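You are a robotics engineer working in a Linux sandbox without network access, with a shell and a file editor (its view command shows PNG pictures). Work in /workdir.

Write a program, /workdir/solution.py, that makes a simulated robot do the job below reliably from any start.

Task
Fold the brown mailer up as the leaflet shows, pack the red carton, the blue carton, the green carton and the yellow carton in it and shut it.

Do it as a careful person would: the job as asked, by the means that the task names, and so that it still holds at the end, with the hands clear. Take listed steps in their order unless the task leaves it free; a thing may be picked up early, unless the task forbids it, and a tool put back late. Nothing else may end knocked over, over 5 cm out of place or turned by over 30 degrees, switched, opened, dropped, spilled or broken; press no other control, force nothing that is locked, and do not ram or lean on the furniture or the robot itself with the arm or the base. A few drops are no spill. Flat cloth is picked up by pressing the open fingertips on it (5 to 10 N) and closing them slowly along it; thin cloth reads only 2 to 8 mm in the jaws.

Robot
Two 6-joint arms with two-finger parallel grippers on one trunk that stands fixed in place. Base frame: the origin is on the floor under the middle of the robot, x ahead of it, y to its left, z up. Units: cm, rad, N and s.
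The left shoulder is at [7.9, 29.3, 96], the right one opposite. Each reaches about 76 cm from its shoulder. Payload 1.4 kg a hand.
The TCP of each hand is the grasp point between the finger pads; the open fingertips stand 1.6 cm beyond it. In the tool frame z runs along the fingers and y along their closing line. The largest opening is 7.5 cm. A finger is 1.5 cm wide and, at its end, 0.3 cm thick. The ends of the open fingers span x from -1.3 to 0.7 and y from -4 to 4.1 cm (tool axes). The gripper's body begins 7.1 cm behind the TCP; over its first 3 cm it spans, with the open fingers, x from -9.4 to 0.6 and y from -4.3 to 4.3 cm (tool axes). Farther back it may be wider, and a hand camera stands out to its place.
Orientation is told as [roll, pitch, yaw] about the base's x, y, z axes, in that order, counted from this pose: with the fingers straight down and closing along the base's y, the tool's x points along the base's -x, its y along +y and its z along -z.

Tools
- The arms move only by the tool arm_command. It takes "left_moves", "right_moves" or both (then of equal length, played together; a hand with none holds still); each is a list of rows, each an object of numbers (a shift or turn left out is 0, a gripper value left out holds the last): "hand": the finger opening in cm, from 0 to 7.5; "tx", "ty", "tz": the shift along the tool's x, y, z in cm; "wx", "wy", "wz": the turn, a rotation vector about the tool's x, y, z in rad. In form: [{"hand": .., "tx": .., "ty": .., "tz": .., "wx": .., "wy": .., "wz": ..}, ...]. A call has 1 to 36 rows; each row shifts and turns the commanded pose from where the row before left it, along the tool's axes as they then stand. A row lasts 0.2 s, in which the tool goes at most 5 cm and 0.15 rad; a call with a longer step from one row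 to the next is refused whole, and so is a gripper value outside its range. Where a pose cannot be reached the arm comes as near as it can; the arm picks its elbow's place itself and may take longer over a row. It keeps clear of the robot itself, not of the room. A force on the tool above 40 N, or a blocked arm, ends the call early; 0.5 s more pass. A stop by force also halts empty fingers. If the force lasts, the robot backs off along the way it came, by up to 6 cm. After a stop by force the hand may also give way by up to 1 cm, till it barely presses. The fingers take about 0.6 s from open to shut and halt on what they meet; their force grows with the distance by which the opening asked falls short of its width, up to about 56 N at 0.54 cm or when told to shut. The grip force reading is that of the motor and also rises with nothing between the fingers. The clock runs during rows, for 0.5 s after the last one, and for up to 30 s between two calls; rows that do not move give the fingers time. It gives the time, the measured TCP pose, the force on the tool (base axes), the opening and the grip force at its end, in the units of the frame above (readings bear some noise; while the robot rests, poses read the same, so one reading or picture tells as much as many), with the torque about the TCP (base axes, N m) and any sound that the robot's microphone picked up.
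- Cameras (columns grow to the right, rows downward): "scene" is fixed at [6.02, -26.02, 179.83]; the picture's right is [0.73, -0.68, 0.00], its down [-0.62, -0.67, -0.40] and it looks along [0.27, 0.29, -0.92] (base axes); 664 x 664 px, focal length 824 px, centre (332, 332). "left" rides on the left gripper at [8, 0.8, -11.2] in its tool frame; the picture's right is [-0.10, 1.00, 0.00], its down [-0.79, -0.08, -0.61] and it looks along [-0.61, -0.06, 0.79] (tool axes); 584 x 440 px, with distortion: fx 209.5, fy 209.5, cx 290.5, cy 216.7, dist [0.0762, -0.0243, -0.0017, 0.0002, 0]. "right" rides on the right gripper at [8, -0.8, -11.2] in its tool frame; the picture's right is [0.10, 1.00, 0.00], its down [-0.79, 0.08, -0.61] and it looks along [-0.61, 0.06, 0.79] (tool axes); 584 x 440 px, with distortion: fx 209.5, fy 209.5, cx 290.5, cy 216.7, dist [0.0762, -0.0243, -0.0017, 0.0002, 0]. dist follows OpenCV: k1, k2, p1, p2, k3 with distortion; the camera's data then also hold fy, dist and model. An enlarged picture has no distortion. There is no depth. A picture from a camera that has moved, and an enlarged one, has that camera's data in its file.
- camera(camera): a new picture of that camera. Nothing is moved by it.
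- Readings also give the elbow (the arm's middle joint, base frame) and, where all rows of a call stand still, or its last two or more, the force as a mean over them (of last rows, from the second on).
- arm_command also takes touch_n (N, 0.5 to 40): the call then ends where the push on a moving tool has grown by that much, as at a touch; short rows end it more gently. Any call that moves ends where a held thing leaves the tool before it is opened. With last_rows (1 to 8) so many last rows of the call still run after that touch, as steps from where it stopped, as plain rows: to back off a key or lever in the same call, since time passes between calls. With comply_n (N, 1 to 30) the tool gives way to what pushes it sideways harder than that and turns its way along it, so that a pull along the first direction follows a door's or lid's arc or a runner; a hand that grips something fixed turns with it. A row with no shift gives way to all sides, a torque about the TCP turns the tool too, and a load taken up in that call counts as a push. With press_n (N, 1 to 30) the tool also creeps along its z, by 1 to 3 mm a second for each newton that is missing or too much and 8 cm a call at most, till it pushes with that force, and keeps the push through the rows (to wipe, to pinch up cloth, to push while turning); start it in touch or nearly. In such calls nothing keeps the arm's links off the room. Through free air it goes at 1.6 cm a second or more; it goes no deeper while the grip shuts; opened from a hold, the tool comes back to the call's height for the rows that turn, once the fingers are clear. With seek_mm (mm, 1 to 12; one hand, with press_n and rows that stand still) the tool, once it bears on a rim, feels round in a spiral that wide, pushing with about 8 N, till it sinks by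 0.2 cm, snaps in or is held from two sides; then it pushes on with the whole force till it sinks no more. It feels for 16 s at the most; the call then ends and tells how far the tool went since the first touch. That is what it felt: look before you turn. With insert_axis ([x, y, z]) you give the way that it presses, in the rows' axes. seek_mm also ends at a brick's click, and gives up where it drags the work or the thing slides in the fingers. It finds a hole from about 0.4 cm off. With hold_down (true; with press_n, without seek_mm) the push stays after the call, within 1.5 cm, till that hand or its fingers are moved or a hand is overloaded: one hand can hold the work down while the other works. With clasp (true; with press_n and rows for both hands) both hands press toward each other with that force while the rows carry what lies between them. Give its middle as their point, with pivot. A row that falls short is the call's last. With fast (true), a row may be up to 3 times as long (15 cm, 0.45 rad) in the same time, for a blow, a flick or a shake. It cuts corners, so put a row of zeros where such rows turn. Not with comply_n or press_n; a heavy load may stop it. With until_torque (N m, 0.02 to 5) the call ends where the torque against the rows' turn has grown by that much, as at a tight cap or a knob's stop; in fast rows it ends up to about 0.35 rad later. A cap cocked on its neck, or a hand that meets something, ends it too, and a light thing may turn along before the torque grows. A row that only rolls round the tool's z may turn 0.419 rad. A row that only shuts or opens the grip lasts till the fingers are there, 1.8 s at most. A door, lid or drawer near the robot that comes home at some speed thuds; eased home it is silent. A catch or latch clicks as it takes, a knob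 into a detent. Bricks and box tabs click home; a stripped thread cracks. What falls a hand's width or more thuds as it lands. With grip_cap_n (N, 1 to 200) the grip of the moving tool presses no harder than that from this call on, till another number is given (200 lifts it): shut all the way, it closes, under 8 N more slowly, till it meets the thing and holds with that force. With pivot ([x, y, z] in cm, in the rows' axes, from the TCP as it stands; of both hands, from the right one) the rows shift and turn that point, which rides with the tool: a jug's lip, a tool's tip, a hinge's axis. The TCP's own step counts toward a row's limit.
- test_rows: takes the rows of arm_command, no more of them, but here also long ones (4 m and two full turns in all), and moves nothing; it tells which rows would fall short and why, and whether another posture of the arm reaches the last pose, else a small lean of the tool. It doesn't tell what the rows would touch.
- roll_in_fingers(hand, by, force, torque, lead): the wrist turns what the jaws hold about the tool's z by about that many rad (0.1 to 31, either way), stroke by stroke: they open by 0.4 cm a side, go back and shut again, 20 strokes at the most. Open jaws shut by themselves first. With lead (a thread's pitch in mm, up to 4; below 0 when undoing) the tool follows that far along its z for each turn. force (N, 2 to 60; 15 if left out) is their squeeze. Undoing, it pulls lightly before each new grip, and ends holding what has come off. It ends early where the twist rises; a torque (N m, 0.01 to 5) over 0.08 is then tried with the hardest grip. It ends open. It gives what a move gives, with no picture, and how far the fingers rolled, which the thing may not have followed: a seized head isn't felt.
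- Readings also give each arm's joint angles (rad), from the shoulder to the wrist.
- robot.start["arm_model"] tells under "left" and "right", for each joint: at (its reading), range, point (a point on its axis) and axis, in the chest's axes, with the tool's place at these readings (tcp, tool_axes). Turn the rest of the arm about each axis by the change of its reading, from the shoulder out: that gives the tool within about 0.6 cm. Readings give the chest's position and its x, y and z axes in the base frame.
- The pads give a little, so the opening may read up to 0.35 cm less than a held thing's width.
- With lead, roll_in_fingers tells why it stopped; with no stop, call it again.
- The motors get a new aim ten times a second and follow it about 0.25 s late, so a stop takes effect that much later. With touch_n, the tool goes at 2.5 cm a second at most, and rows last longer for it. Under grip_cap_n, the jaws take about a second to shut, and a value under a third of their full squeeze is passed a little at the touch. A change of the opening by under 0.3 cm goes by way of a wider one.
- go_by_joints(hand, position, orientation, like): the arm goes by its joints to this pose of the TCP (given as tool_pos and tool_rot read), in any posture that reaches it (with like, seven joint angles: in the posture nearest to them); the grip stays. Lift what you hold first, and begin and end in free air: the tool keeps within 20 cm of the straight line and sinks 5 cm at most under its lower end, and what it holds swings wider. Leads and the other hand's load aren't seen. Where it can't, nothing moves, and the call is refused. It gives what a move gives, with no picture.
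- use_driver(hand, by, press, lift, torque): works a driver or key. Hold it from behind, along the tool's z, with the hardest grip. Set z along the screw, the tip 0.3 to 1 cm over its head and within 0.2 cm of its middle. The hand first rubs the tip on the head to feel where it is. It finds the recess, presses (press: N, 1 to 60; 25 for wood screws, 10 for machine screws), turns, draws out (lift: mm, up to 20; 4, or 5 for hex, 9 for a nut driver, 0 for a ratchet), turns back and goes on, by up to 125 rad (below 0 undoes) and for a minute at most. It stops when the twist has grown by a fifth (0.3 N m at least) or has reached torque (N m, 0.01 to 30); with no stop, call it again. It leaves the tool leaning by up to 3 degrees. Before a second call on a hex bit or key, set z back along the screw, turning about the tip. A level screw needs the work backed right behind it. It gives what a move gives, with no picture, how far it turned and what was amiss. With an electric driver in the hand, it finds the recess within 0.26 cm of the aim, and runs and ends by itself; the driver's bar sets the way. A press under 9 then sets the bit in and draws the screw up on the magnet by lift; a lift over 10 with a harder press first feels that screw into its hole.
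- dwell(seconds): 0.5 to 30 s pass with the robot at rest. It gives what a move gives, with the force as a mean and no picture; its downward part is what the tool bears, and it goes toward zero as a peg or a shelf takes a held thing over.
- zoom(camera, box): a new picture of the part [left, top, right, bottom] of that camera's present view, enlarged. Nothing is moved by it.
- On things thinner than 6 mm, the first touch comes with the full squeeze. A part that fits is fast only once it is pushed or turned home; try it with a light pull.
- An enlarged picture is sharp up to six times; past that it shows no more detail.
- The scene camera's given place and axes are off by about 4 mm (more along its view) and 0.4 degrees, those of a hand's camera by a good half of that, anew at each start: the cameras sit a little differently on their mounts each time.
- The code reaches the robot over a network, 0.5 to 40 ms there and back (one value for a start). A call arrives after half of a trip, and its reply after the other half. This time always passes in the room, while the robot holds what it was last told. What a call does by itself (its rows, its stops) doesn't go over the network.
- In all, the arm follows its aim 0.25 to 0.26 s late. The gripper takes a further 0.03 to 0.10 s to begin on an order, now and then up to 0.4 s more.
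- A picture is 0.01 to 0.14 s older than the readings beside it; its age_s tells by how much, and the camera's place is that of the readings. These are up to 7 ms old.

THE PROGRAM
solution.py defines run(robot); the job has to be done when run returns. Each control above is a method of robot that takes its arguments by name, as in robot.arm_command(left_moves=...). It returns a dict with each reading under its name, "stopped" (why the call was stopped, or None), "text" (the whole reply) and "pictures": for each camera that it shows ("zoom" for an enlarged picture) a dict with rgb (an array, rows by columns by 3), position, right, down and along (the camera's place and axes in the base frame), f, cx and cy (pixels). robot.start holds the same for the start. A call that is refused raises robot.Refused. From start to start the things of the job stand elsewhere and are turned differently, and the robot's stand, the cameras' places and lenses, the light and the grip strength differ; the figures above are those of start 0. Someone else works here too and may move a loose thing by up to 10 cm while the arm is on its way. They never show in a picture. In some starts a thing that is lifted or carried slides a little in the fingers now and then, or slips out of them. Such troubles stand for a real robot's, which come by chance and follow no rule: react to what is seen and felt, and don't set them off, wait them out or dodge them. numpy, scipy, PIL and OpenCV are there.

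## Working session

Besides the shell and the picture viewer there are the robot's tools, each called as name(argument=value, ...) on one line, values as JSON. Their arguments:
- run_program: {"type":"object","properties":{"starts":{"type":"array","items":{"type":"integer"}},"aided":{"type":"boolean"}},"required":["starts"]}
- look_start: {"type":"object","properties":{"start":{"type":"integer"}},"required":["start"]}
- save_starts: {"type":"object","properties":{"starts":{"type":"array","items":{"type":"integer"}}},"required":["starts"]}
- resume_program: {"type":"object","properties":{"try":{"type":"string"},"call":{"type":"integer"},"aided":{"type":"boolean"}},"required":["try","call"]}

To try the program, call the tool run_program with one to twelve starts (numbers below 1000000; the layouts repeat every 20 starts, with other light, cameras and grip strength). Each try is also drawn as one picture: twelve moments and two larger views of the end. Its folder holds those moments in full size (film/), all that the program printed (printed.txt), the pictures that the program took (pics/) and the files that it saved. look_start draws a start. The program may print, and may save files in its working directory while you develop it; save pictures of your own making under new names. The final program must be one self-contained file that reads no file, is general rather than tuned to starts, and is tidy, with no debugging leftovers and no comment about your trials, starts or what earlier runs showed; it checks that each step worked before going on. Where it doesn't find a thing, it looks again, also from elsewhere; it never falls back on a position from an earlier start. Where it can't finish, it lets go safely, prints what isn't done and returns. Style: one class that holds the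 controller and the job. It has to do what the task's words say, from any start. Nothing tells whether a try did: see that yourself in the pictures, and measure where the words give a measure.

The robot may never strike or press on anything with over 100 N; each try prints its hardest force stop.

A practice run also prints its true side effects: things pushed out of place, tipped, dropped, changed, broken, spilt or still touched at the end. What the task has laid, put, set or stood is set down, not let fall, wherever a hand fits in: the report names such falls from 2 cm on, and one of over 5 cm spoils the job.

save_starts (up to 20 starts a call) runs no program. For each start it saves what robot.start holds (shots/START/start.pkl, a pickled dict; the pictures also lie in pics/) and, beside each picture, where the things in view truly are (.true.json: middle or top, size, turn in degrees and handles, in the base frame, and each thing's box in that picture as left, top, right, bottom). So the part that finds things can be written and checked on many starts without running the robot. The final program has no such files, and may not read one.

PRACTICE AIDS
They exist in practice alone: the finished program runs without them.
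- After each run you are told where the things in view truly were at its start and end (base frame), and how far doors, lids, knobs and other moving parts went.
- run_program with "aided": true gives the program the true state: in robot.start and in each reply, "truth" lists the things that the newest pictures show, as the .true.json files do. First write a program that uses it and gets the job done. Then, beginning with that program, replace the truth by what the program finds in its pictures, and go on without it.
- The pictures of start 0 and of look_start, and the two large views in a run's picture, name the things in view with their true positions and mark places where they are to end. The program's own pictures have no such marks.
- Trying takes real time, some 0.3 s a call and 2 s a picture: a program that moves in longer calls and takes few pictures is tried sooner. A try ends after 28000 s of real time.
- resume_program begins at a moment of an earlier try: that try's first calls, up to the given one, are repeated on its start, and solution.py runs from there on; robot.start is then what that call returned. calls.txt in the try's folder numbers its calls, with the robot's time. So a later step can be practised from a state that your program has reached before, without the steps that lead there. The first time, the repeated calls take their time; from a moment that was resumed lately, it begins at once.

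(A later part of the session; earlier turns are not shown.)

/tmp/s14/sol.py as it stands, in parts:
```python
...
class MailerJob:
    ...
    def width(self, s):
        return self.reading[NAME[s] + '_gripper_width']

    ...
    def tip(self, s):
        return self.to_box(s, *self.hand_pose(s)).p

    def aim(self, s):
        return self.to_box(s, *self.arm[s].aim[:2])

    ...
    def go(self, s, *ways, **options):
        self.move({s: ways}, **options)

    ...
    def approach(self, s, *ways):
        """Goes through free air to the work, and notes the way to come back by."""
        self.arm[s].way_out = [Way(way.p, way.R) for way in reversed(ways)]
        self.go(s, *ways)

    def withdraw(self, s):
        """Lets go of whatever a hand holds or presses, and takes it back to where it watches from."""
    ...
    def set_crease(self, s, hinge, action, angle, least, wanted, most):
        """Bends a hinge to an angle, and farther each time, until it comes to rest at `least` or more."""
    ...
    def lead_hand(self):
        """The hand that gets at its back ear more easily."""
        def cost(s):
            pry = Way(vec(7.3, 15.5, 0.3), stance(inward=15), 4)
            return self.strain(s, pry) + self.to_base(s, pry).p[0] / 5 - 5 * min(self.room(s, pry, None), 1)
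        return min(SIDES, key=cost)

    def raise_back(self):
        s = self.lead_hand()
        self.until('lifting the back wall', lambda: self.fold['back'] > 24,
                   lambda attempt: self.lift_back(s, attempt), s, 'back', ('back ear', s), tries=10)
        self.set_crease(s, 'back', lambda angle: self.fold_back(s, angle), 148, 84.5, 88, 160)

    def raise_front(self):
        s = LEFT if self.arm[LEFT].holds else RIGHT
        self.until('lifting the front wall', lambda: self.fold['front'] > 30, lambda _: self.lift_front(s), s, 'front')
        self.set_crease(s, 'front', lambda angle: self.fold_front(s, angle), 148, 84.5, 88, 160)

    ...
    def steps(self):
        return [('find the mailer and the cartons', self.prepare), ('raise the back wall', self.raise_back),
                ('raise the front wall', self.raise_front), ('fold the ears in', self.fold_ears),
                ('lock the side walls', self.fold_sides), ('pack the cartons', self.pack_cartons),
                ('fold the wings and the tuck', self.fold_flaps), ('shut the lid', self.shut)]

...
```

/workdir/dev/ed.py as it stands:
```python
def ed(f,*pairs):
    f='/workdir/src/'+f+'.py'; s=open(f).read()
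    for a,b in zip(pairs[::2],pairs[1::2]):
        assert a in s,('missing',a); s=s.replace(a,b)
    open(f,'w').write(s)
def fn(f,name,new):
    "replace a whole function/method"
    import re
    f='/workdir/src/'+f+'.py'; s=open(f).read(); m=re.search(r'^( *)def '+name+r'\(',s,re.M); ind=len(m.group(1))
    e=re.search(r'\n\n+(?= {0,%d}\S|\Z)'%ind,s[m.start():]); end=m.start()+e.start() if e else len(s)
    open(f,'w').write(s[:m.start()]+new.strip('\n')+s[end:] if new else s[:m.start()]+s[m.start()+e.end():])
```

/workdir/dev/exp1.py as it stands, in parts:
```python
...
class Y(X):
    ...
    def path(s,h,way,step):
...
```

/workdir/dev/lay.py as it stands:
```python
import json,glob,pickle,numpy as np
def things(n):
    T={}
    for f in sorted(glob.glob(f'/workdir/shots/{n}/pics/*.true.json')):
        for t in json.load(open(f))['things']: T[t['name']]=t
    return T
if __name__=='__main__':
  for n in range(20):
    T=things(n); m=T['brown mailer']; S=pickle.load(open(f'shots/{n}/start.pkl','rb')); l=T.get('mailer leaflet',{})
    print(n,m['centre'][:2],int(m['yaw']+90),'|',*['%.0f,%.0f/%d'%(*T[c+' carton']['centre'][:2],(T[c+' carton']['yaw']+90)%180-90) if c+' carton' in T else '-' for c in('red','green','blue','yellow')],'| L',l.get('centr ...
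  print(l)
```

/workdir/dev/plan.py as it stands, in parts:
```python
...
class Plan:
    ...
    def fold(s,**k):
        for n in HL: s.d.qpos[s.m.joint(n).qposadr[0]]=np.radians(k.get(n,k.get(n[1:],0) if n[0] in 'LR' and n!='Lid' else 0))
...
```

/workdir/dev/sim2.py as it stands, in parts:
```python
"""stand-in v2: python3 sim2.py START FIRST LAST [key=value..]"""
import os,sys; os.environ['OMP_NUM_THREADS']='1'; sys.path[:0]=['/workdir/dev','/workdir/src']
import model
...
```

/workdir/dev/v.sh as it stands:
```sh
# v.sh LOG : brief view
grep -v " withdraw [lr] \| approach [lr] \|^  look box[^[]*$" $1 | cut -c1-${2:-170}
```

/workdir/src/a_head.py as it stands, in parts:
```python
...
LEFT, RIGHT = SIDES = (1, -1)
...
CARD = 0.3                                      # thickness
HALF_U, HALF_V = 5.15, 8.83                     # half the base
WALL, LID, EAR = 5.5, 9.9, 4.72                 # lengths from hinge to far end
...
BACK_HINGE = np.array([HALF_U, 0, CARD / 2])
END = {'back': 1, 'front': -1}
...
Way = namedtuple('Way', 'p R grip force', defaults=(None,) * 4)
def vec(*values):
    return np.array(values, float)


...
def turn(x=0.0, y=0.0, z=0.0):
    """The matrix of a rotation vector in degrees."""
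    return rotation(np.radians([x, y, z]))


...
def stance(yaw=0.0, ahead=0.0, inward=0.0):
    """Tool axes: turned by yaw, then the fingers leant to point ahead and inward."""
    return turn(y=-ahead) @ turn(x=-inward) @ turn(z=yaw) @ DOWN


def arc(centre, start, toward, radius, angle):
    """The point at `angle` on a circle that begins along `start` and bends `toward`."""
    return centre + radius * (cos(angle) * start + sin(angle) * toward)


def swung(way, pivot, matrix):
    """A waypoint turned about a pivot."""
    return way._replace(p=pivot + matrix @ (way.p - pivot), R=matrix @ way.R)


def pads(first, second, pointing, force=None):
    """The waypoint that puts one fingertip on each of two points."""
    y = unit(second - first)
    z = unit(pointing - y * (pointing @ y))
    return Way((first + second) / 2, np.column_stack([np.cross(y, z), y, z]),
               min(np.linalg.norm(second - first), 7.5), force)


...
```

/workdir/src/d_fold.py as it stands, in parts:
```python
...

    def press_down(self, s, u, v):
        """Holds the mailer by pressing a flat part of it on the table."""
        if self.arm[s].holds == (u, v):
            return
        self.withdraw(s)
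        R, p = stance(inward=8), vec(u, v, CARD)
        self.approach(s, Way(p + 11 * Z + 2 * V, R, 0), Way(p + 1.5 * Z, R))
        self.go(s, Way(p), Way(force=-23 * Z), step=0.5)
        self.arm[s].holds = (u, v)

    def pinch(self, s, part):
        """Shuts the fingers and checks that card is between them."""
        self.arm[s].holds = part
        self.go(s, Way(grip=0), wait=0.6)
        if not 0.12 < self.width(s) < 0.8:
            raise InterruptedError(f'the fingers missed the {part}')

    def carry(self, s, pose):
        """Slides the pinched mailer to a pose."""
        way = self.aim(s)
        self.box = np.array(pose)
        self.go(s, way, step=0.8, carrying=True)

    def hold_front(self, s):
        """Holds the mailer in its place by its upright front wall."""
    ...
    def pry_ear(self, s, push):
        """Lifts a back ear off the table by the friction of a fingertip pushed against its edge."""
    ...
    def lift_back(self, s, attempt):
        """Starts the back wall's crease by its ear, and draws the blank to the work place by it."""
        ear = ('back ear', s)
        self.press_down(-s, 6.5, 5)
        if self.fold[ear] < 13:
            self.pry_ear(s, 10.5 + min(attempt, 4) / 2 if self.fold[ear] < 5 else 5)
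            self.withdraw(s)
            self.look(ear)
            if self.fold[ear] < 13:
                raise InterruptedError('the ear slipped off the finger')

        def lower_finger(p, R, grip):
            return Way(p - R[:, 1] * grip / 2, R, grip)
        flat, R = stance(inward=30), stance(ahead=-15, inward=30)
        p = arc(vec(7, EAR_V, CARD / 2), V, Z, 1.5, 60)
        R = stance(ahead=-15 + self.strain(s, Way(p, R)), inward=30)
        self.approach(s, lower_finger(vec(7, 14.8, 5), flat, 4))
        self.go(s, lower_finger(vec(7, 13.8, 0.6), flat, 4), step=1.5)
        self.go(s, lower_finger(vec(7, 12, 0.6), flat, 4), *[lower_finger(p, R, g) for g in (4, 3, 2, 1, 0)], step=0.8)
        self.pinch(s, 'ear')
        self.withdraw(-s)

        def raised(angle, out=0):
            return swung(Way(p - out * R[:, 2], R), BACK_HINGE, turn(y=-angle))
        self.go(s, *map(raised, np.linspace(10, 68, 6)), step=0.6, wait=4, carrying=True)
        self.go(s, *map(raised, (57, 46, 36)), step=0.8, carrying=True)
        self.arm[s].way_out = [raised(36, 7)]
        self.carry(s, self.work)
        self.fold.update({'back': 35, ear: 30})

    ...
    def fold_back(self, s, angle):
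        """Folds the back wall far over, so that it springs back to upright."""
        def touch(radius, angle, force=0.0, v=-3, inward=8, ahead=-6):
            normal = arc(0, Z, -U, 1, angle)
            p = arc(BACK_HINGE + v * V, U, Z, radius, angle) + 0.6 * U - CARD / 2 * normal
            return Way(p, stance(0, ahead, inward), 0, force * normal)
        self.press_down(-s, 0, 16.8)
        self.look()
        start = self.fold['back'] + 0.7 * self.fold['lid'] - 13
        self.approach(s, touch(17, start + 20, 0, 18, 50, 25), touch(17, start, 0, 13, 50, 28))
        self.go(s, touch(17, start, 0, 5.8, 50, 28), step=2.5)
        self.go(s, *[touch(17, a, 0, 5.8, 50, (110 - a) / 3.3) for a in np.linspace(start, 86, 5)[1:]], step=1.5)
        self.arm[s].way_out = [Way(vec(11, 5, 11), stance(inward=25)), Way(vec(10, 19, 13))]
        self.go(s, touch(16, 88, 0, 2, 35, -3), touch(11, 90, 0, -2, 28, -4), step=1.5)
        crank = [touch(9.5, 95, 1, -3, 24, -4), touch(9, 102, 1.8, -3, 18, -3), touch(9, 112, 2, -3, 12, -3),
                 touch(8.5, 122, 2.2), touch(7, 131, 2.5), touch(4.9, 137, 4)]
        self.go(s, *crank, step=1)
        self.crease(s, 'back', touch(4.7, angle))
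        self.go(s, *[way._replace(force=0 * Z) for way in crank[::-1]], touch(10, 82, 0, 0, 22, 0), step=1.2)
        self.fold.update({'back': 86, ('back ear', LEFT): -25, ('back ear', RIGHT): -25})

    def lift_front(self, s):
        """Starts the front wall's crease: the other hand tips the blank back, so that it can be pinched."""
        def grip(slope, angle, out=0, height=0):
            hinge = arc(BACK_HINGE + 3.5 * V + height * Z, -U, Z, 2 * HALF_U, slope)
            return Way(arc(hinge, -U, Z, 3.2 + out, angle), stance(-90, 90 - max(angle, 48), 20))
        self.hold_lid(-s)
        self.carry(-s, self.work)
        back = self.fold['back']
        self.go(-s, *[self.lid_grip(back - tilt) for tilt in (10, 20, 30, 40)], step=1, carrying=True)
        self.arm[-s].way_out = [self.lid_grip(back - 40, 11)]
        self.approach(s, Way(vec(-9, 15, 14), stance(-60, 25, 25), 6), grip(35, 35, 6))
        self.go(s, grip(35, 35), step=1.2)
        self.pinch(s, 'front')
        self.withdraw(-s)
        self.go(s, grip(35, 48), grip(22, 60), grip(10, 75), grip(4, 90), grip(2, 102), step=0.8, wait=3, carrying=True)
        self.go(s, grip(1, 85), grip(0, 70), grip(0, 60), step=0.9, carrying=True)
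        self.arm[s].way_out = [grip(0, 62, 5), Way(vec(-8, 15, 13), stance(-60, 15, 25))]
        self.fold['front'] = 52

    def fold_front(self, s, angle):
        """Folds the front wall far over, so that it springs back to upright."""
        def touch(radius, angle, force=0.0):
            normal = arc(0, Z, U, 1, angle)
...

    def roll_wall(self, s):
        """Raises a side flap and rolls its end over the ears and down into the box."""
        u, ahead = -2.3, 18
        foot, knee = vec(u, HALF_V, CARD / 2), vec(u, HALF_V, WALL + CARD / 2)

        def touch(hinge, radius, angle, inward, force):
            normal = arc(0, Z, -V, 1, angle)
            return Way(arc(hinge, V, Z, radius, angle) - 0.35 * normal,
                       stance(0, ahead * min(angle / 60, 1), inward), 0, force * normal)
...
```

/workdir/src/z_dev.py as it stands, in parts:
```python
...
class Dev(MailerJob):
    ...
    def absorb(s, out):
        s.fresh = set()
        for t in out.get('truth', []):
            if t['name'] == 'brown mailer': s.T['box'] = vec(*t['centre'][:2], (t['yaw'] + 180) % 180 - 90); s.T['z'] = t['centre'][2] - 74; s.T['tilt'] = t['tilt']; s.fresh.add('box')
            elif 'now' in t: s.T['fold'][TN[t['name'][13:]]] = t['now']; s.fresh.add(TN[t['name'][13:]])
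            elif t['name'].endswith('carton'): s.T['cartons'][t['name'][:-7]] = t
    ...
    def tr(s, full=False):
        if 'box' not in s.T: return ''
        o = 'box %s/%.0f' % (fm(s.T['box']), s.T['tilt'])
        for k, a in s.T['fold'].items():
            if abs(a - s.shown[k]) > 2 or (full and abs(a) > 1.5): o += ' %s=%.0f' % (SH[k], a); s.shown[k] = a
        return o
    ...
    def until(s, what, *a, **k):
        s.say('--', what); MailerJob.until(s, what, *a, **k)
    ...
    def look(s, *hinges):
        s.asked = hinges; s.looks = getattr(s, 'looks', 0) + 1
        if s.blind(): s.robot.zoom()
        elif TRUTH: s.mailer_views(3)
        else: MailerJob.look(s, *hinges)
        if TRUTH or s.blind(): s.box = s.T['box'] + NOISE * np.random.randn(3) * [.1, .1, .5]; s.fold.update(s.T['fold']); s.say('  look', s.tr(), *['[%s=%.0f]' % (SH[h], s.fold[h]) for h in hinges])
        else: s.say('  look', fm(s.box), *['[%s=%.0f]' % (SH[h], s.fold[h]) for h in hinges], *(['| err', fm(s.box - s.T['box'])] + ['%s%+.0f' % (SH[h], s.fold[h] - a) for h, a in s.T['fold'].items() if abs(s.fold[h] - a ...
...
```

```bash
cd /workdir; cat > /tmp/e.py <<'EOF'
import sys; sys.path.insert(0,'/workdir/dev')
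from ed import *
fn('d_fold','crease','''
    def crease(self, s, wall, way, angle):
        """Presses a wall down to an angle and keeps it there while the crease sets.

        `way` is where the fingertip is at that angle if it has not slipped.
        """
        end, force, held = END[wall], 5, 0
        for _ in range(11):
            self.go(s, way._replace(force=vec(-end * (0.8 + 0.15 * force), 0, -force)), step=1, wait=1)
            u, _, z = arc(0, end * U, Z, 4.7, angle) + self.tip(s) - way.p
            short = angle - np.degrees(np.arctan2(z, end * u))
            force = np.clip(force + np.clip(1.5 * short, -4, 8), 0, 31)
            held += short < 2
            if held == 4:
                break
''')
fn('d_fold','press_down','''
    def press_down(self, s, u, v, force=23):
        """Holds the mailer by pressing a part of it on the table."""
        if self.arm[s].holds == (u, v):
            return
        self.withdraw(s)
        R, p = stance(inward=8), vec(u, v, CARD)
        self.approach(s, Way(p + 11 * Z + 2 * V, R, 0), Way(p + 3.5 * Z, R))
        self.go(s, Way(p), Way(force=-force * Z), step=0.6)
        self.arm[s].holds = (u, v)
''')
fn('d_fold','lift_front','''
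    def lift_front(self, s):
        """Starts the front wall's crease.  Pressing the back wall down tips it up, so that it can be pinched."""
        def grip(slope, angle, out=0):
            hinge = arc(BACK_HINGE + 3.5 * V, -U, Z, 2 * HALF_U, slope)
            return Way(arc(hinge, -U, Z, 3.2 + out, angle), stance(-90, 90 - max(angle, 45), 20))
        self.press_down(-s, 8.5, 5.5, 10)
        self.fold['base'] = self.fold['back'] = self.fold['back'] - 3
        self.look()
        slope = self.fold['base']
        start = slope + self.fold['front']
        self.approach(s, Way(vec(-9, 16, 15), stance(-60, 25, 25), 7), grip(slope, start, 6))
        self.go(s, grip(slope, start), step=1.2)
        self.pinch(s, 'front')
        self.withdraw(-s)
        self.go(s, grip(slope, 45), grip(slope / 2, 62), grip(7, 77), grip(4, 90), grip(2, 102),
                step=0.8, wait=2.5, carrying=True)
        self.go(s, grip(1, 85), grip(0, 70), grip(0, 58), step=0.9, carrying=True)
        self.arm[s].way_out = [grip(0, 60, 5), Way(vec(-8, 15, 13), stance(-60, 15, 25))]
        self.fold.update({'front': 52, 'base': 0})
        self.carry(s, self.work)
''')
fn('d_fold','roll_wall','''
    def reach_under(self, s, u):
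        """Puts the shut fingers under a side flap, for which the other hand lifts the mailer a little."""
        held = self.aim(-s)
        self.approach(s, Way(vec(u, 24, 6), stance(inward=45), 0))
        if self.fold['outer', s] < 12:
            self.go(-s, Way(force=0 * Z), swung(Way(held.p + 1.5 * Z, held.R), HALF_V * V, turn(x=-3)), step=1)
        self.go(s, Way(vec(u, 22, 0.5)), Way(vec(u, 18.5, 0.5)), step=1.5)
        self.go(-s, held, Way(force=-12 * Z), step=1)
        self.fold['outer', s] = max(self.fold['outer', s], 6)
        self.look()

    def roll_wall(self, s):
        """Raises a side flap and rolls its end over the ears and down into the box."""
        u, ahead = -2.3, 18
        foot, curl = vec(u, HALF_V, CARD / 2), self.fold['top', s] + self.fold['inner', s]

        def touch(wall, end, force, inward=0):
            """On the flap's end, with the outer wall and the end at these angles from the table."""
            normal, over = arc(0, Z, -V, 1, end), 0.62 * (end > 180)
            p = arc(arc(foot, V, Z, WALL, wall) - over * V, V, Z, 4.2 - over, end) - 0.35 * normal
            return Way(p, stance(0, ahead * min(wall / 60, 1), inward), 0, force * normal)

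        def straddle(wall, end, force):
            """The same, with the other fingertip behind the outer wall."""
            inner = touch(wall, end, force)
            outer = arc(foot, V, Z, np.interp(end - wall, [55, 105, 165], [4.85, 3, 1.8]), wall)
            return pads(inner.p, outer - arc(0, Z, -V, 0.33, wall), stance(0, ahead)[:, 2], inner.force * Z)
        self.hold_front(-s)
        if curl < 60:
            self.reach_under(s, u)
            self.go(s, *[touch(a, a + curl, 1.4, lean) for a, lean in ((20, 45), (40, 45), (60, 40), (78, 30), (95, 25))],
                    step=1)
            self.go(s, touch(90, max(120, 95 + curl), 2.3, 30), step=0.7)
        else:
            start = straddle(self.fold['outer', s] - 8, self.fold['outer', s] + curl - 25, 0)
            self.approach(s, start._replace(p=start.p - 7 * start.R[:, 2]))
            self.go(s, start, *[straddle(a, a + curl - 12, 0) for a in np.linspace(self.fold['outer', s], 90, 4)], step=1)
        self.arm[s].way_out = [Way(vec(u - 2, 9, 12), stance(0, ahead)), Way(vec(-4, 18, 14))]
        self.go(s, *[straddle(90, a, 2.5) for a in (145, 170, 195, 210, 225, 240, 250) if a > 80 + curl], step=0.4)
        self.fold.update({('outer', s): 90, ('top', s): 80, ('inner', s): 100,
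                          ('front ear', s): 90, ('back ear', s): 90})
        # Squeezing the walls together brings the tab to its slot; drawing the pinch down drives it in.
        for lift in (0.1, 0.3, 0.3):
            self.go(s, Way(vec(u, 8.5, self.tip(s)[2] + lift), stance(0, ahead), 0, 0 * Z), step=0.3, wait=0.8)
            if self.width(s) < 1.1:
                break
        clicks = self.clicks
        for force in (10, 18, 26):
            if self.clicks == clicks:
                self.go(s, Way(force=-force * Z), wait=0.6, grip_cap_n=12)
        self.go(s, Way(force=0 * Z), Way(grip=3), wait=0.4)
''')
ed('d_fold',"touch(4.7, angle))","touch(4.7, angle), angle)",
"""        if self.fold[ear] < 13:
            self.pry_ear(s, 10.5 + min(attempt, 4) / 2 if self.fold[ear] < 5 else 5)
            self.withdraw(s)
            self.look(ear)
            if self.fold[ear] < 13:
                raise InterruptedError('the ear slipped off the finger')
""","""        if self.fold[ear] < 10:
            return self.pry_ear(s, 10.5 + min(attempt, 4) / 2 if self.fold[ear] < 5 else 6)
""","13.8, 0.6)","13.8, 0.35)","12, 0.6)","12, 0.35)",
"self.go(s, Way(grip=0), wait=0.6)","self.go(s, Way(grip=0), wait=0.6, grip_cap_n=200)")
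fn('g_job','raise_back','''
    def start_walls(self):
        s = self.lead_hand()
        self.until('lifting the back wall', lambda: self.fold['back'] > 22,
                   lambda attempt: self.lift_back(s, attempt), s, 'back', ('back ear', s), tries=12)
        self.until('lifting the front wall', lambda: self.fold['front'] > 30, lambda _: self.lift_front(-s), -s, 'front')
''')
fn('g_job','raise_front','''
    def raise_walls(self):
        s = LEFT if self.box[1] > 0 else RIGHT
        self.set_crease(s, 'back', lambda angle: self.fold_back(s, angle), 150, 84.5, 88, 162)
        self.set_crease(s, 'front', lambda angle: self.fold_front(s, angle), 149, 84.5, 88, 162)
''')
ed('g_job',"('raise the back wall', self.raise_back)","('start the creases', self.start_walls)","('raise the front wall', self.raise_front)","('raise the back and front walls', self.raise_walls)")
ed('z_dev',"s.T['tilt'] = t['tilt'];","s.T['tilt'] = s.T['fold']['base'] = t['tilt'];","        for k, a in s.T['fold'].items():\n            if abs","        for k, a in list(s.T['fold'].items())[1:]:\n            if abs")
EOF
python3 /tmp/e.py; cd dev; timeout 570 python3 sim2.py 14 1 8; sh v.sh /tmp/s14/log.txt | grep "MARK\|look\|HIT\|--\|FAIL\|Error\|File\|:\|cartons" | uniq | tail -70
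```

```text
-- lifting the back wall
  look box 33.4,0.4,6.9/0 [B=0] [Lbe=21]
  look box 36.0,-1.9,10.1/0 [B=30] [Lbe=35]
-- lifting the front wall
  !!  HIT beam:r_f1_2
  look box 35.0,0.3,-1.5/0 [F=51]
== MARK 2 call 45 t 80.3 box 35.0,0.3,-1.5/0 F=51 B=31 Lbe=34
-- folding the back
  !!  HIT l_rail:p_T_0
  !!  HIT l_cam:p_T_0
  look box 33.9,0.2,-1.1/0 [B=82]
  !!  HIT l_cam:p_T_0
  look box 32.7,0.2,0.6/0 [B=90]
-- folding the front
  !!  HIT beam:l_rail
  look box 32.7,0.3,0.6/0 [F=52]
  !!  HIT beam:l_rail
  look box 32.8,0.4,0.6/0 [F=52]
  !!  HIT beam:l_rail
  look box 33.2,0.3,-0.7/0 [F=52]
  !!  HIT beam:l_rail
  look box 35.3,0.2,-6.0/0 [F=84]
FAILED RuntimeError: folding the front did not work
```

```bash
cd /workdir; wc src/*.py dev/*.py; cat src/a_head.py
```

```text
   179   1019   6800 src/a_head.py
   108    700   5296 src/a_model.py
   213   1475  11651 src/a_see.py
   202   1226  10293 src/b_ctrl.py
    11     59    649 src/build.py
   147    818   7411 src/c_see.py
   275   1816  14348 src/d_fold.py
   153   1141   9359 src/e_pack.py
    72    524   4037 src/f_lid.py
   116    513   5115 src/g_job.py
   128   1061   8403 src/z_dev.py
   131    368   8162 dev/a1.py
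   148    426   9353 dev/a2.py
    89    256   4809 dev/a3.py
   133    375   8237 dev/a4.py
    15     77    851 dev/a5.py
    15     77    881 dev/a6.py
    71    442   5676 dev/a7.py
    11     34    649 dev/arm0.py
     4    246   1952 dev/cal14.py
    11     58    540 dev/dry.py
    11     40    586 dev/ed.py
    49    217   2958 dev/exp0.py
    66    290   4095 dev/exp1.py
    33     98   1770 dev/geo0.py
     6     27    481 dev/hinge.py
    33    100   1867 dev/kin.py
    11     57    818 dev/lay.py
    40    117   2187 dev/lib0.py
    65    377   6695 dev/model.py
    14     43    642 dev/mont.py
    24     80   1571 dev/old_side.py
    33    152   2323 dev/plan.py
    22     76   1322 dev/rec.py
    52    227   4185 dev/sim.py
    91    486   8179 dev/sim2.py
    31    107   1990 dev/st1.py
    14     32    936 dev/st2.py
    21     71   1725 dev/st3.py
    19     63   1612 dev/st4.py
    38    128   2684 dev/st5.py
    28     85   2373 dev/st6.py
   151    618  12991 dev/st7.py
    17     64   1130 dev/t1.py
    55    130   3581 dev/vis0.py
  3156  16396 193173 total
"""Folds a flat mailer into a box, packs four cartons in it and shuts it.

Lengths are in cm, forces in N, and angles in degrees (joint angles in rad).

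The box frame has its origin on the table under the middle of the mailer's base:
u points to the lid, v to the left, z up.  Every move is written for the left
hand in that frame and is mirrored in v for the right hand.  A hand's pose is
that of the point between its fingertips.
"""
import re
from collections import namedtuple
from itertools import product
from types import SimpleNamespace

import cv2
import numpy as np
from scipy.ndimage import map_coordinates
from scipy.optimize import least_squares
from scipy.spatial.transform import Rotation

LEFT, RIGHT = SIDES = (1, -1)
SCENE = 0
NAME = {LEFT: 'left', RIGHT: 'right', SCENE: 'scene'}
U, V, Z = np.eye(3)
TABLE = 74.0

# The robot.
DOWN = np.diag([-1.0, 1.0, -1.0])               # tool axes with the fingers straight down
TIP = 1.6                                       # fingertips beyond the TCP
JOINTS = [0, 1, 3, 4, 5, 6]                     # the joints that move
STIFFNESS = np.array([250, 380, 250, 12, 10, 10.0])         # of the servos, N m / rad
FRICTION = np.array([0.4, 1.0, 0.8, 0.09, 0.08, 0.08])      # of the joints, N m
FLEX = np.radians([0.04, 0.04, 0.04, 0.5, 0.5, 0.5])        # unread bending, rad / N m

# Where a hand looks at the blank from to calibrate itself: distance, yaw, lean ahead and inward.
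POSTURES = [(34, 0, 0, 30), (27, 30, 15, 45), (24, 0, -12, 25), (24, 0, 0, 0), (30, 40, 20, 5), (25, 0, 25, -12),
            (32, -45, 5, 0), (24, -90, 0, -8), (26, -90, 35, 10), (30, -130, 15, 20), (24, -90, -10, 20),
            (30, -90, 0, 60), (26, -80, 20, 42), (26, -40, 0, 35), (33, 0, 10, 45)]

# The mailer.
CARD = 0.3                                      # thickness
HALF_U, HALF_V = 5.15, 8.83                     # half the base
WALL, LID, EAR = 5.5, 9.9, 4.72                 # lengths from hinge to far end
EAR_V, WING_V = 8.5, 7.72                       # hinges of the ears and of the lid's wings
BACK_HINGE = np.array([HALF_U, 0, CARD / 2])
END = {'back': 1, 'front': -1}

# The cartons.
HUES = {'red': (0, 14, 0.5), 'blue': (218, 22, 0.4),        # hue, its spread, least saturation
        'green': (140, 35, 0.35), 'yellow': (49, 9, 0.58)}
COLOURS = list(HUES)
CARTON = np.array([6.2, 3.2, 2.0])

# A waypoint of a hand: tip, axes, opening and the force it is to exert.  None keeps the last.
Way = namedtuple('Way', 'p R grip force', defaults=(None,) * 4)


def vec(*values):
    return np.array(values, float)


def unit(vector):
    return vector / (np.linalg.norm(vector, axis=-1, keepdims=True) + 1e-12)


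def dot(first, second):
    return (first * second).sum(-1)


def cos(angle):
    return np.cos(np.radians(angle))


def sin(angle):
    return np.sin(np.radians(angle))


def rotation(vector):
    """The matrix of a rotation vector in rad."""
    return cv2.Rodrigues(np.array(vector, float))[0]


def rotation_vector(matrix):
    return Rotation.from_matrix(matrix).as_rotvec()


def turn(x=0.0, y=0.0, z=0.0):
    """The matrix of a rotation vector in degrees."""
    return rotation(np.radians([x, y, z]))


def frame(pose):
    """Origin and axes of something that lies on the table at (x, y, yaw)."""
    return vec(pose[0], pose[1], TABLE), turn(z=pose[2])


def stance(yaw=0.0, ahead=0.0, inward=0.0):
    """Tool axes: turned by yaw, then the fingers leant to point ahead and inward."""
    return turn(y=-ahead) @ turn(x=-inward) @ turn(z=yaw) @ DOWN


def arc(centre, start, toward, radius, angle):
    """The point at `angle` on a circle that begins along `start` and bends `toward`."""
    return centre + radius * (cos(angle) * start + sin(angle) * toward)


def swung(way, pivot, matrix):
    """A waypoint turned about a pivot."""
    return way._replace(p=pivot + matrix @ (way.p - pivot), R=matrix @ way.R)


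def pads(first, second, pointing, force=None):
    """The waypoint that puts one fingertip on each of two points."""
    y = unit(second - first)
    z = unit(pointing - y * (pointing @ y))
    return Way((first + second) / 2, np.column_stack([np.cross(y, z), y, z]),
               min(np.linalg.norm(second - first), 7.5), force)


def forward(arm, q):
    """Tip, tool axes, joint points and joint axes of an arm's nominal model."""
    R, shift, points, axes = np.eye(3), np.zeros(3), [], []
    for point, axis, angle in zip(arm.points, arm.axes, q - arm.home_q):
        step = rotation(axis * angle)
        points.append(R @ point + shift)
        axes.append(R @ axis)
        shift, R = shift + R @ (point - step @ point), R @ step
    return R @ arm.home_p + shift, R @ arm.home_R, np.array(points), np.array(axes)


def inverse(arm, p, R, q, margin=1.0):
    """Joint angles that put the tip at p and the axes as near R as the limits allow.

    Also gives by how many degrees the axes are missed.
    """
    low = arm.limits[:, 0] + margin * vec(0.05, 0.05, 0.75, 0.1, 0.1, 0.1)
    high = arm.limits[:, 1] - margin * vec(0.05, 0.05, 0.05, 0.1, 0.1, 0.1)
    q = np.clip(q, low, high)
    for _ in range(60):
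        tip, tool, points, axes = forward(arm, q)
        error = np.r_[p - tip, 2 * rotation_vector(R @ tool.T)]
        jacobian = np.r_[np.cross(axes, tip - points).T, 2 * axes.T]
        for _ in range(3):
            step = np.linalg.solve(jacobian.T @ jacobian + 0.02 * np.eye(6), jacobian.T @ error)
            stuck = ((q <= low) & (step < 0)) | ((q >= high) & (step > 0))
            if not stuck.any():
                break
            jacobian[:, stuck] = 0
        size = np.abs(step).max()
        q = np.clip(q + step * 0.3 / max(size, 0.3), low, high)
        if size < 5e-4:
            break
    return q, np.degrees(np.linalg.norm(error) / 2)


def joint_error(arm, q, fit):
    """True minus read joint angles: offsets, and bending under the arm's own weight."""
    tip, R, points, axes = forward(arm, q)
    masses = vec(0, 1.47, 0.98, 0.47, 0.4, 0.7)
    centres = np.array([points[0], points[1:3].mean(0), points[2:4].mean(0), points[4], points[5],
                        tip + R @ vec(-4.4, 0, -10.6)])
    levers = np.array([masses[j:] @ (centres[j:] - points[j]) for j in range(6)])
    torque = (np.cross(levers, -0.0981 * Z) * axes).sum(1)
    return np.radians(fit[:6]) + (FLEX + np.radians(fit[6:12])) * torque


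def stand_error(fit):
    """Rotation and shift from an arm's nominal base frame to the true one."""
    R, middle = turn(*fit[15:18]), vec(35, 0, TABLE)
    return R, middle - R @ middle + fit[12:15]


def true_pose(arm, q, fit):
    """Where tip and tool axes really are when the joints read q."""
    p, R = forward(arm, q + joint_error(arm, q, fit))[:2]
    tilt, shift = stand_error(fit)
    return tilt @ p + shift, tilt @ R
```

```bash
cd /workdir; cat src/a_model.py; cat src/b_ctrl.py
```

```text
def between(first, second, part):
    """The waypoint a part of the way from one to another."""
    return Way(first.p + part * (second.p - first.p),
               rotation(part * rotation_vector(second.R @ first.R.T)) @ first.R, second.grip)


def corners(middle, half):
    return middle + np.array(list(product((-1, 1), repeat=3))) * half


def hand_parts(grip):
    """The corners of the convex parts of a hand, in its tool axes from the tip."""
    sections = [(0, -0.55, 0.2), (-2.7, -3.15, 0.75), (-4.8, -5.3, 1.5), (-6.6, -9.4, 2.2), (-7.8, -9.4, 2.4)]
    parts = [np.array([(x, side * (grip / 2 + y), z) for z, back, thick in pair for x in (0.6, back) for y in (0, thick)])
             for side in SIDES for pair in zip(sections, sections[1:])]
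    return parts + [corners(vec(-4.4, 0, -8.6), vec(5, 4.3, 0.8)), corners(vec(-4.4, 0, -16), vec(3.2, 3.2, 7)),
                    corners(vec(8.7, 0, -13.8), vec(1.4, 2, 1.4)), corners(vec(3, 0, -13.8), vec(5, 1, 0.8))]


def hand_points(grip):
    """Points all over a hand, in its tool axes from the tip."""
    return np.vstack([(part + part[:, None]).reshape(-1, 3) / 2 for part in hand_parts(grip)])


# A box that stands on the table: its (x, y, yaw) and its length, width and height.
Block = namedtuple('Block', 'pose size')


def block_points(block):
    origin, axes = frame(block.pose)
    return origin + np.array(list(product((-0.5, 0, 0.5), (-0.5, 0, 0.5), (0, 1)))) * block.size @ axes.T


def gap(points, block):
    """How far the nearest of some points is outside a block."""
    origin, axes = frame(block.pose)
    return (np.abs((points - origin) @ axes) - block.size * vec(0.5, 0.5, 1)).max(1).min()


# A panel of the flat blank: what it hangs on, a point and the axis of that hinge, and its outline.
Panel = namedtuple('Panel', 'parent pivot axis outline')


def make_panels():
    def flat(*points):
        return np.array([(u, v, 0.0) for u, v in points])

    def doubled(mirror, *points):
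        return np.r_[flat(*points), flat(*points)[::-1] * (1 - 2 * mirror)]
    panels = {
        'base': Panel(None, HALF_U * U, V, doubled(V, (-HALF_U, HALF_V), (HALF_U, HALF_V))),
        'front': Panel('base', -HALF_U * U, V, doubled(V, (-HALF_U, 8.53), (-10.62, 8.53), (-10.62, 1.08),
                                                       (-10.08, 0.93), (-9.6, 0.4))),
        'back': Panel('base', HALF_U * U, -V, doubled(V, (HALF_U, 8.53), (10.65, 8.53))),
        'lid': Panel('back', 10.65 * U, -V, doubled(V, (10.65, 7.75), (20.55, 7.75))),
        'tuck': Panel('lid', 20.55 * U, -V, doubled(V, (20.55, 7.25), (23.15, 7.25), (24, 7.08), (24.72, 6.6),
                                                    (25.2, 5.88), (25.37, 5.03)))}
    ear = flat((10.43, 8.53), (10.27, 10.75), (8.83, 13.22), (5.8, 13.22), (5.42, 12.85), (5.42, 8.53))
    wing = flat((10.87, 7.75), (11, 8.4), (11.35, 9.2), (11.85, 9.9), (12.8, 10.8), (13.85, 11.55), (15, 12.3),
                (18.25, 12.3), (19.85, 7.75))
    for s in SIDES:
        for name, parent, v, outline in (
                ('front ear', 'front', EAR_V, ear * (1 - 2 * U)), ('back ear', 'back', EAR_V, ear),
                ('outer', 'base', HALF_V, doubled(U, (HALF_U, HALF_V), (5.28, 9.4), (5.28, 14.38))),
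                ('top', ('outer', s), 14.33, doubled(U, (4.87, 14.38), (4.84, 15))),
                ('inner', ('top', s), 15, doubled(U, (4.84, 15), (4.56, 20.31), (1, 20.31), (0.8, 20.6))),
                ('wing', 'lid', WING_V, wing)):
            panels[name, s] = Panel(parent, s * v * V, s * U, outline * vec(1, s, 1))
    return panels


PANELS = make_panels()
HINGES = list(PANELS)                           # that of the base is its tipping about the back crease

# Points along the outlines of the flat panels, with the ways along and out of the outline.
Edges = namedtuple('Edges', 'panel point along out')


def index_panels():
    """The panels' edges, a map of the flat blank in mm, and which hinges carry each panel."""
    edges, chart, carries = [], np.full((600, 600), -1, 'i2'), np.eye(len(PANELS))
    for k, panel in enumerate(PANELS.values()):
        outline = panel.outline
        sense = np.sign(np.cross(outline, np.roll(outline, -1, 0))[:, 2].sum())
        for start, side in zip(outline, np.roll(outline, -1, 0) - outline):
            count = int(np.linalg.norm(side) / 0.6)
            edges += [(k, start + side * (n + 0.5) / count, unit(side), sense * np.cross(unit(side), Z))
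                      for n in range(count)]
        cv2.fillPoly(chart, [np.round((outline[:, :2] + 30) * 10).astype('i4')], k)
        if panel.parent:
            carries[k] += carries[HINGES.index(panel.parent)]
    return Edges(*map(np.array, zip(*edges))), chart, carries


EDGES, PANEL_MAP, CARRIES = index_panels()


def shape_of(state):
    """Origin and axes of every panel, from the mailer's x, y, yaw and its hinges' angles."""
    origin, axes = frame(state)
    frames = {None: (origin + CARD / 2 * Z, axes)}
    for (name, panel), angle in zip(PANELS.items(), state[3:]):
        origin, axes = frames[panel.parent]
        bent = axes @ turn(*panel.axis * angle)
        frames[name] = origin + (axes - bent) @ panel.pivot, bent
    return tuple(np.array([frames[name][part] for name in PANELS]) for part in (0, 1))


class MailerJob:
    """The controller of the two arms and the job they do.

    A step that meets trouble raises InterruptedError and is tried again; one that
    cannot be done raises RuntimeError, which ends the job.
    """

    def __init__(self, robot):
        self.robot = robot
        self.reading = robot.start
        self.arm = {s: self.make_arm(s) for s in SIDES}
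        for s in SIDES:
            self.accept_pose(s)
        self.scene = self.given_scene = camera_of(robot.start['pictures']['scene'])
        self.grey = {eye: grey_of(robot.start['pictures'][NAME[eye]]) for eye in NAME}
        self.box = np.zeros(3)                  # x, y and yaw of the mailer
        self.work = np.zeros(3)                 # where it is folded and packed
        self.fold = dict.fromkeys(HINGES, 0.0)  # its hinges' angles
        self.latched = set()                    # sides whose tab has clicked home
        self.cartons = {}                       # colour: where that carton was last seen
        self.table = None                       # corners of the area known to be table
        self.clicks = 0

    # ------------------------------------------------------------------ controller

    def make_arm(self, s):
        """An arm's model and state.  `fit` holds its calibration."""
        model = self.reading['arm_model'][NAME[s]]
        chest = np.array(self.reading['chest position'])
        tool = Rotation.from_matrix(np.transpose(model['tool_axes'])).as_matrix()
        lens = camera_of(self.reading['pictures'][NAME[s]])
        p, R = self.read_pose(s)
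        return SimpleNamespace(
            home_q=np.array(model['at'])[JOINTS], limits=np.array(model['range'])[JOINTS],
            points=np.array(model['point'])[JOINTS] + chest, axes=unit(np.array(model['axis'])[JOINTS]),
            home_p=chest + model['tcp'] + TIP * tool[:, 2], home_R=tool, fit=np.zeros(24),
            lens=lens._replace(p=R.T @ (lens.p - p), R=R.T @ lens.R),
            aim=Way(grip=min(self.width(s), 7.5), force=np.zeros(3)), holds=None, way_out=[])

    def read_pose(self, s):
        R = Rotation.from_euler('xyz', self.reading[NAME[s] + '_tool_rot']).as_matrix() @ DOWN
        return self.reading[NAME[s] + '_tool_pos'] + TIP * R[:, 2], R

    def read_joints(self, s):
        guess = np.array(self.reading[NAME[s] + '_joint angles'])[JOINTS]
        return inverse(self.arm[s], *self.read_pose(s), guess, margin=-1)[0]

    def width(self, s):
        return self.reading[NAME[s] + '_gripper_width']

    def load(self, s, q, force):
        """The joint torques with which a fingertip exerts a force."""
        tip, _, points, axes = forward(self.arm[s], q)
        return np.cross(axes, tip - points) @ force / 100

    def hand_pose(self, s):
        """Where a hand really is, in the base frame."""
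        arm, q = self.arm[s], self.read_joints(s)
        return true_pose(arm, q - FLEX * self.load(s, q, arm.aim.force), arm.fit)

    def accept_pose(self, s):
        """Takes the pose that a hand has as the one it was sent to."""
        arm = self.arm[s]
        arm.aim = Way(*self.hand_pose(s), arm.aim.grip, np.zeros(3))
        arm.q, arm.sent, arm.lead = self.read_joints(s), Way(*self.read_pose(s)), np.zeros(6)

    def to_base(self, s, way):
        """A waypoint in a hand's mirrored box frame, given in the base frame."""
        origin, axes = frame(self.box)
        mirror = vec(1, s, 1)
        p, R, force = (None if part is None else axes * mirror @ part for part in (way.p, way.R, way.force))
        return Way(None if p is None else origin + p, None if R is None else R * mirror, way.grip, force)

    def to_box(self, s, p, R=DOWN):
        """A pose in the base frame, given as a waypoint in a hand's mirrored box frame."""
        origin, axes = frame(self.box)
        mirror = vec(1, s, 1)
        return Way((p - origin) @ axes * mirror, (axes * mirror).T @ R * mirror)

    def tip(self, s):
        return self.to_box(s, *self.hand_pose(s)).p

    def aim(self, s):
        return self.to_box(s, *self.arm[s].aim[:2])

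    def solve(self, s, p, R, q):
        """True joint angles for a pose in the base frame, and the degrees by which it is missed."""
        tilt, shift = stand_error(self.arm[s].fit)
        return inverse(self.arm[s], tilt.T @ (p - shift), tilt.T @ R, q)

    def strain(self, s, way):
        """By how many degrees a hand's axes must give way for it to reach a waypoint."""
        return self.solve(s, *self.to_base(s, way)[:2], vec(0.3, 0.5, 1.6, 0.8, 1.57, 0))[1]

    def plan(self, s, ways, step):
        """Commanded tip, axes and opening, row by row, that take a hand through waypoints."""
        arm, commands = self.arm[s], []
        for way in ways:
            old = arm.aim
            new = arm.aim = Way(*(a if b is None else b for a, b in zip(old, self.to_base(s, way))))
            swing = rotation_vector(new.R @ old.R.T)
            count = int(np.ceil(max(1, np.linalg.norm(new.p - old.p) / step,
                                    np.linalg.norm(swing) / (0.125 * min(1, step)),
                                    np.linalg.norm(new.force - old.force) / 4)))
            notches = int(abs(new.grip - old.grip) / 0.32)      # the jaws make no smaller steps
            if not notches:
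                arm.aim = new._replace(grip=old.grip)
            for part in np.arange(1, count + 1) / count:
                grip = old.grip + (new.grip - old.grip) * np.ceil(part * notches) / max(notches, 1)
                q = self.solve(s, old.p + part * (new.p - old.p), rotation(part * swing) @ old.R, arm.q)[0]
                arm.lead = np.clip(arm.lead + 3 * (q - arm.q), -FRICTION / STIFFNESS, FRICTION / STIFFNESS)
                arm.q = q
                push = self.load(s, q, old.force + part * (new.force - old.force)) * (1 / STIFFNESS + FLEX)
                order = q - joint_error(arm, q, arm.fit) + arm.lead + push
                order = np.clip(order, arm.limits[:, 0] + 0.02, arm.limits[:, 1] - 0.02)
                commands.append(Way(*forward(arm, order)[:2], round(float(np.clip(grip, 0, 7.5)), 2)))
        return commands

    def rows(self, s, commands):
        """The rows of arm_command for a list of commands, each with its place in that list."""
        arm, rows = self.arm[s], []
        for index, (p, R, grip, _) in enumerate(commands):
            old_p, old_R, old_grip, _ = arm.sent
            shift = p - TIP * R[:, 2] - (old_p - TIP * old_R[:, 2])
            swing = rotation_vector(old_R.T @ R)
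            count = int(np.ceil(max(1, np.linalg.norm(shift) / 4.95, np.linalg.norm(swing) / 0.148)))
            for k in range(count):
                values = np.r_[shift @ old_R @ rotation(swing * k / count), swing] / count
                row = dict(zip(('tx', 'ty', 'tz', 'wx', 'wy', 'wz'), values.tolist()))
                rows.append((index, row if grip == old_grip else dict(row, hand=grip)))
            arm.sent = Way(p, R, grip)
        return rows

    def move(self, ways, step=4.0, wait=0.0, carrying=False, **options):
        """Takes each hand in `ways` through its waypoints at `step` cm a row, then waits."""
        commands = {s: self.plan(s, ways[s], step) for s in ways}
        count = max(map(len, commands.values())) + round(wait / 0.2)
        commands = {s: (found + found[-1:] * count)[:count] for s, found in commands.items()}
        done = stops = 0
        while done < count:
            rows = {s: self.rows(s, found[done:]) for s, found in commands.items()}
            trouble, row = self.play({s: [row for _, row in found] for s, found in rows.items()}, options)
            if not trouble:
                return
            stops += 1
            if 'left the tool' not in trouble or carrying or stops > 8:
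                for s in ways:
                    self.accept_pose(s)
                raise InterruptedError(trouble)
            for s in ways:
                self.arm[s].sent = Way(*self.read_pose(s))
            done += min(found[min(row, len(found) - 1)][0] for found in rows.values())

    def play(self, rows, options):
        """Sends rows to the robot.  Gives why it stopped, if it did, and in which row."""
        count = max(map(len, rows.values()))
        for first in range(0, count, 36):
            last = min(first + 36, count)
            moves = {NAME[s] + '_moves': (found + [{'tx': 0.0}] * count)[first:last] for s, found in rows.items()}
            self.reading = self.robot.arm_command(**moves, **options)
            text = self.reading['text']
            self.clicks += text.count('click')
            short = re.search(r'out of reach.*', text)
            trouble = self.reading['stopped'] or (short and short.group())
            if trouble:
                row = re.search(r'row (\d+)', trouble)
                return trouble, (first + int(row.group(1)) if row else last) - 1
        return None, count

    def go(self, s, *ways, **options):
        self.move({s: ways}, **options)

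    def settle(self, s, way, **options):
        """Goes to a waypoint in free air; gives the force that makes up for what it is missed by."""
        trim = np.zeros(3)
        for _ in range(3):
            self.go(s, way._replace(force=trim), **options)
            miss = (way.p - self.tip(s)) * vec(1, 1, 0)
            if np.linalg.norm(miss) < 0.12:
                break
            trim = np.clip(trim + 1.8 * miss, -1.5, 1.5)
        return trim

    def approach(self, s, *ways):
        """Goes through free air to the work, and notes the way to come back by."""
        self.arm[s].way_out = [Way(way.p, way.R) for way in reversed(ways)]
        self.go(s, *ways)

    def withdraw(self, s):
        """Lets go of whatever a hand holds or presses, and takes it back to where it watches from."""
        arm = self.arm[s]
        if arm.aim.force.any():
            self.go(s, Way(force=0 * Z))
        if arm.holds in ('front', 'lid', 'ear'):
            self.go(s, Way(grip=4.0), wait=0.4)
        ways, arm.holds, arm.way_out = arm.way_out, None, []
        watch = Way(vec(0, 24, 14), stance(inward=30), 7.5)
        if ways:
            self.go(s, ways[0], step=1.5)
        if ways or np.linalg.norm(self.aim(s).p - watch.p) > 3:
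            self.go(s, *ways[1:], watch)
```

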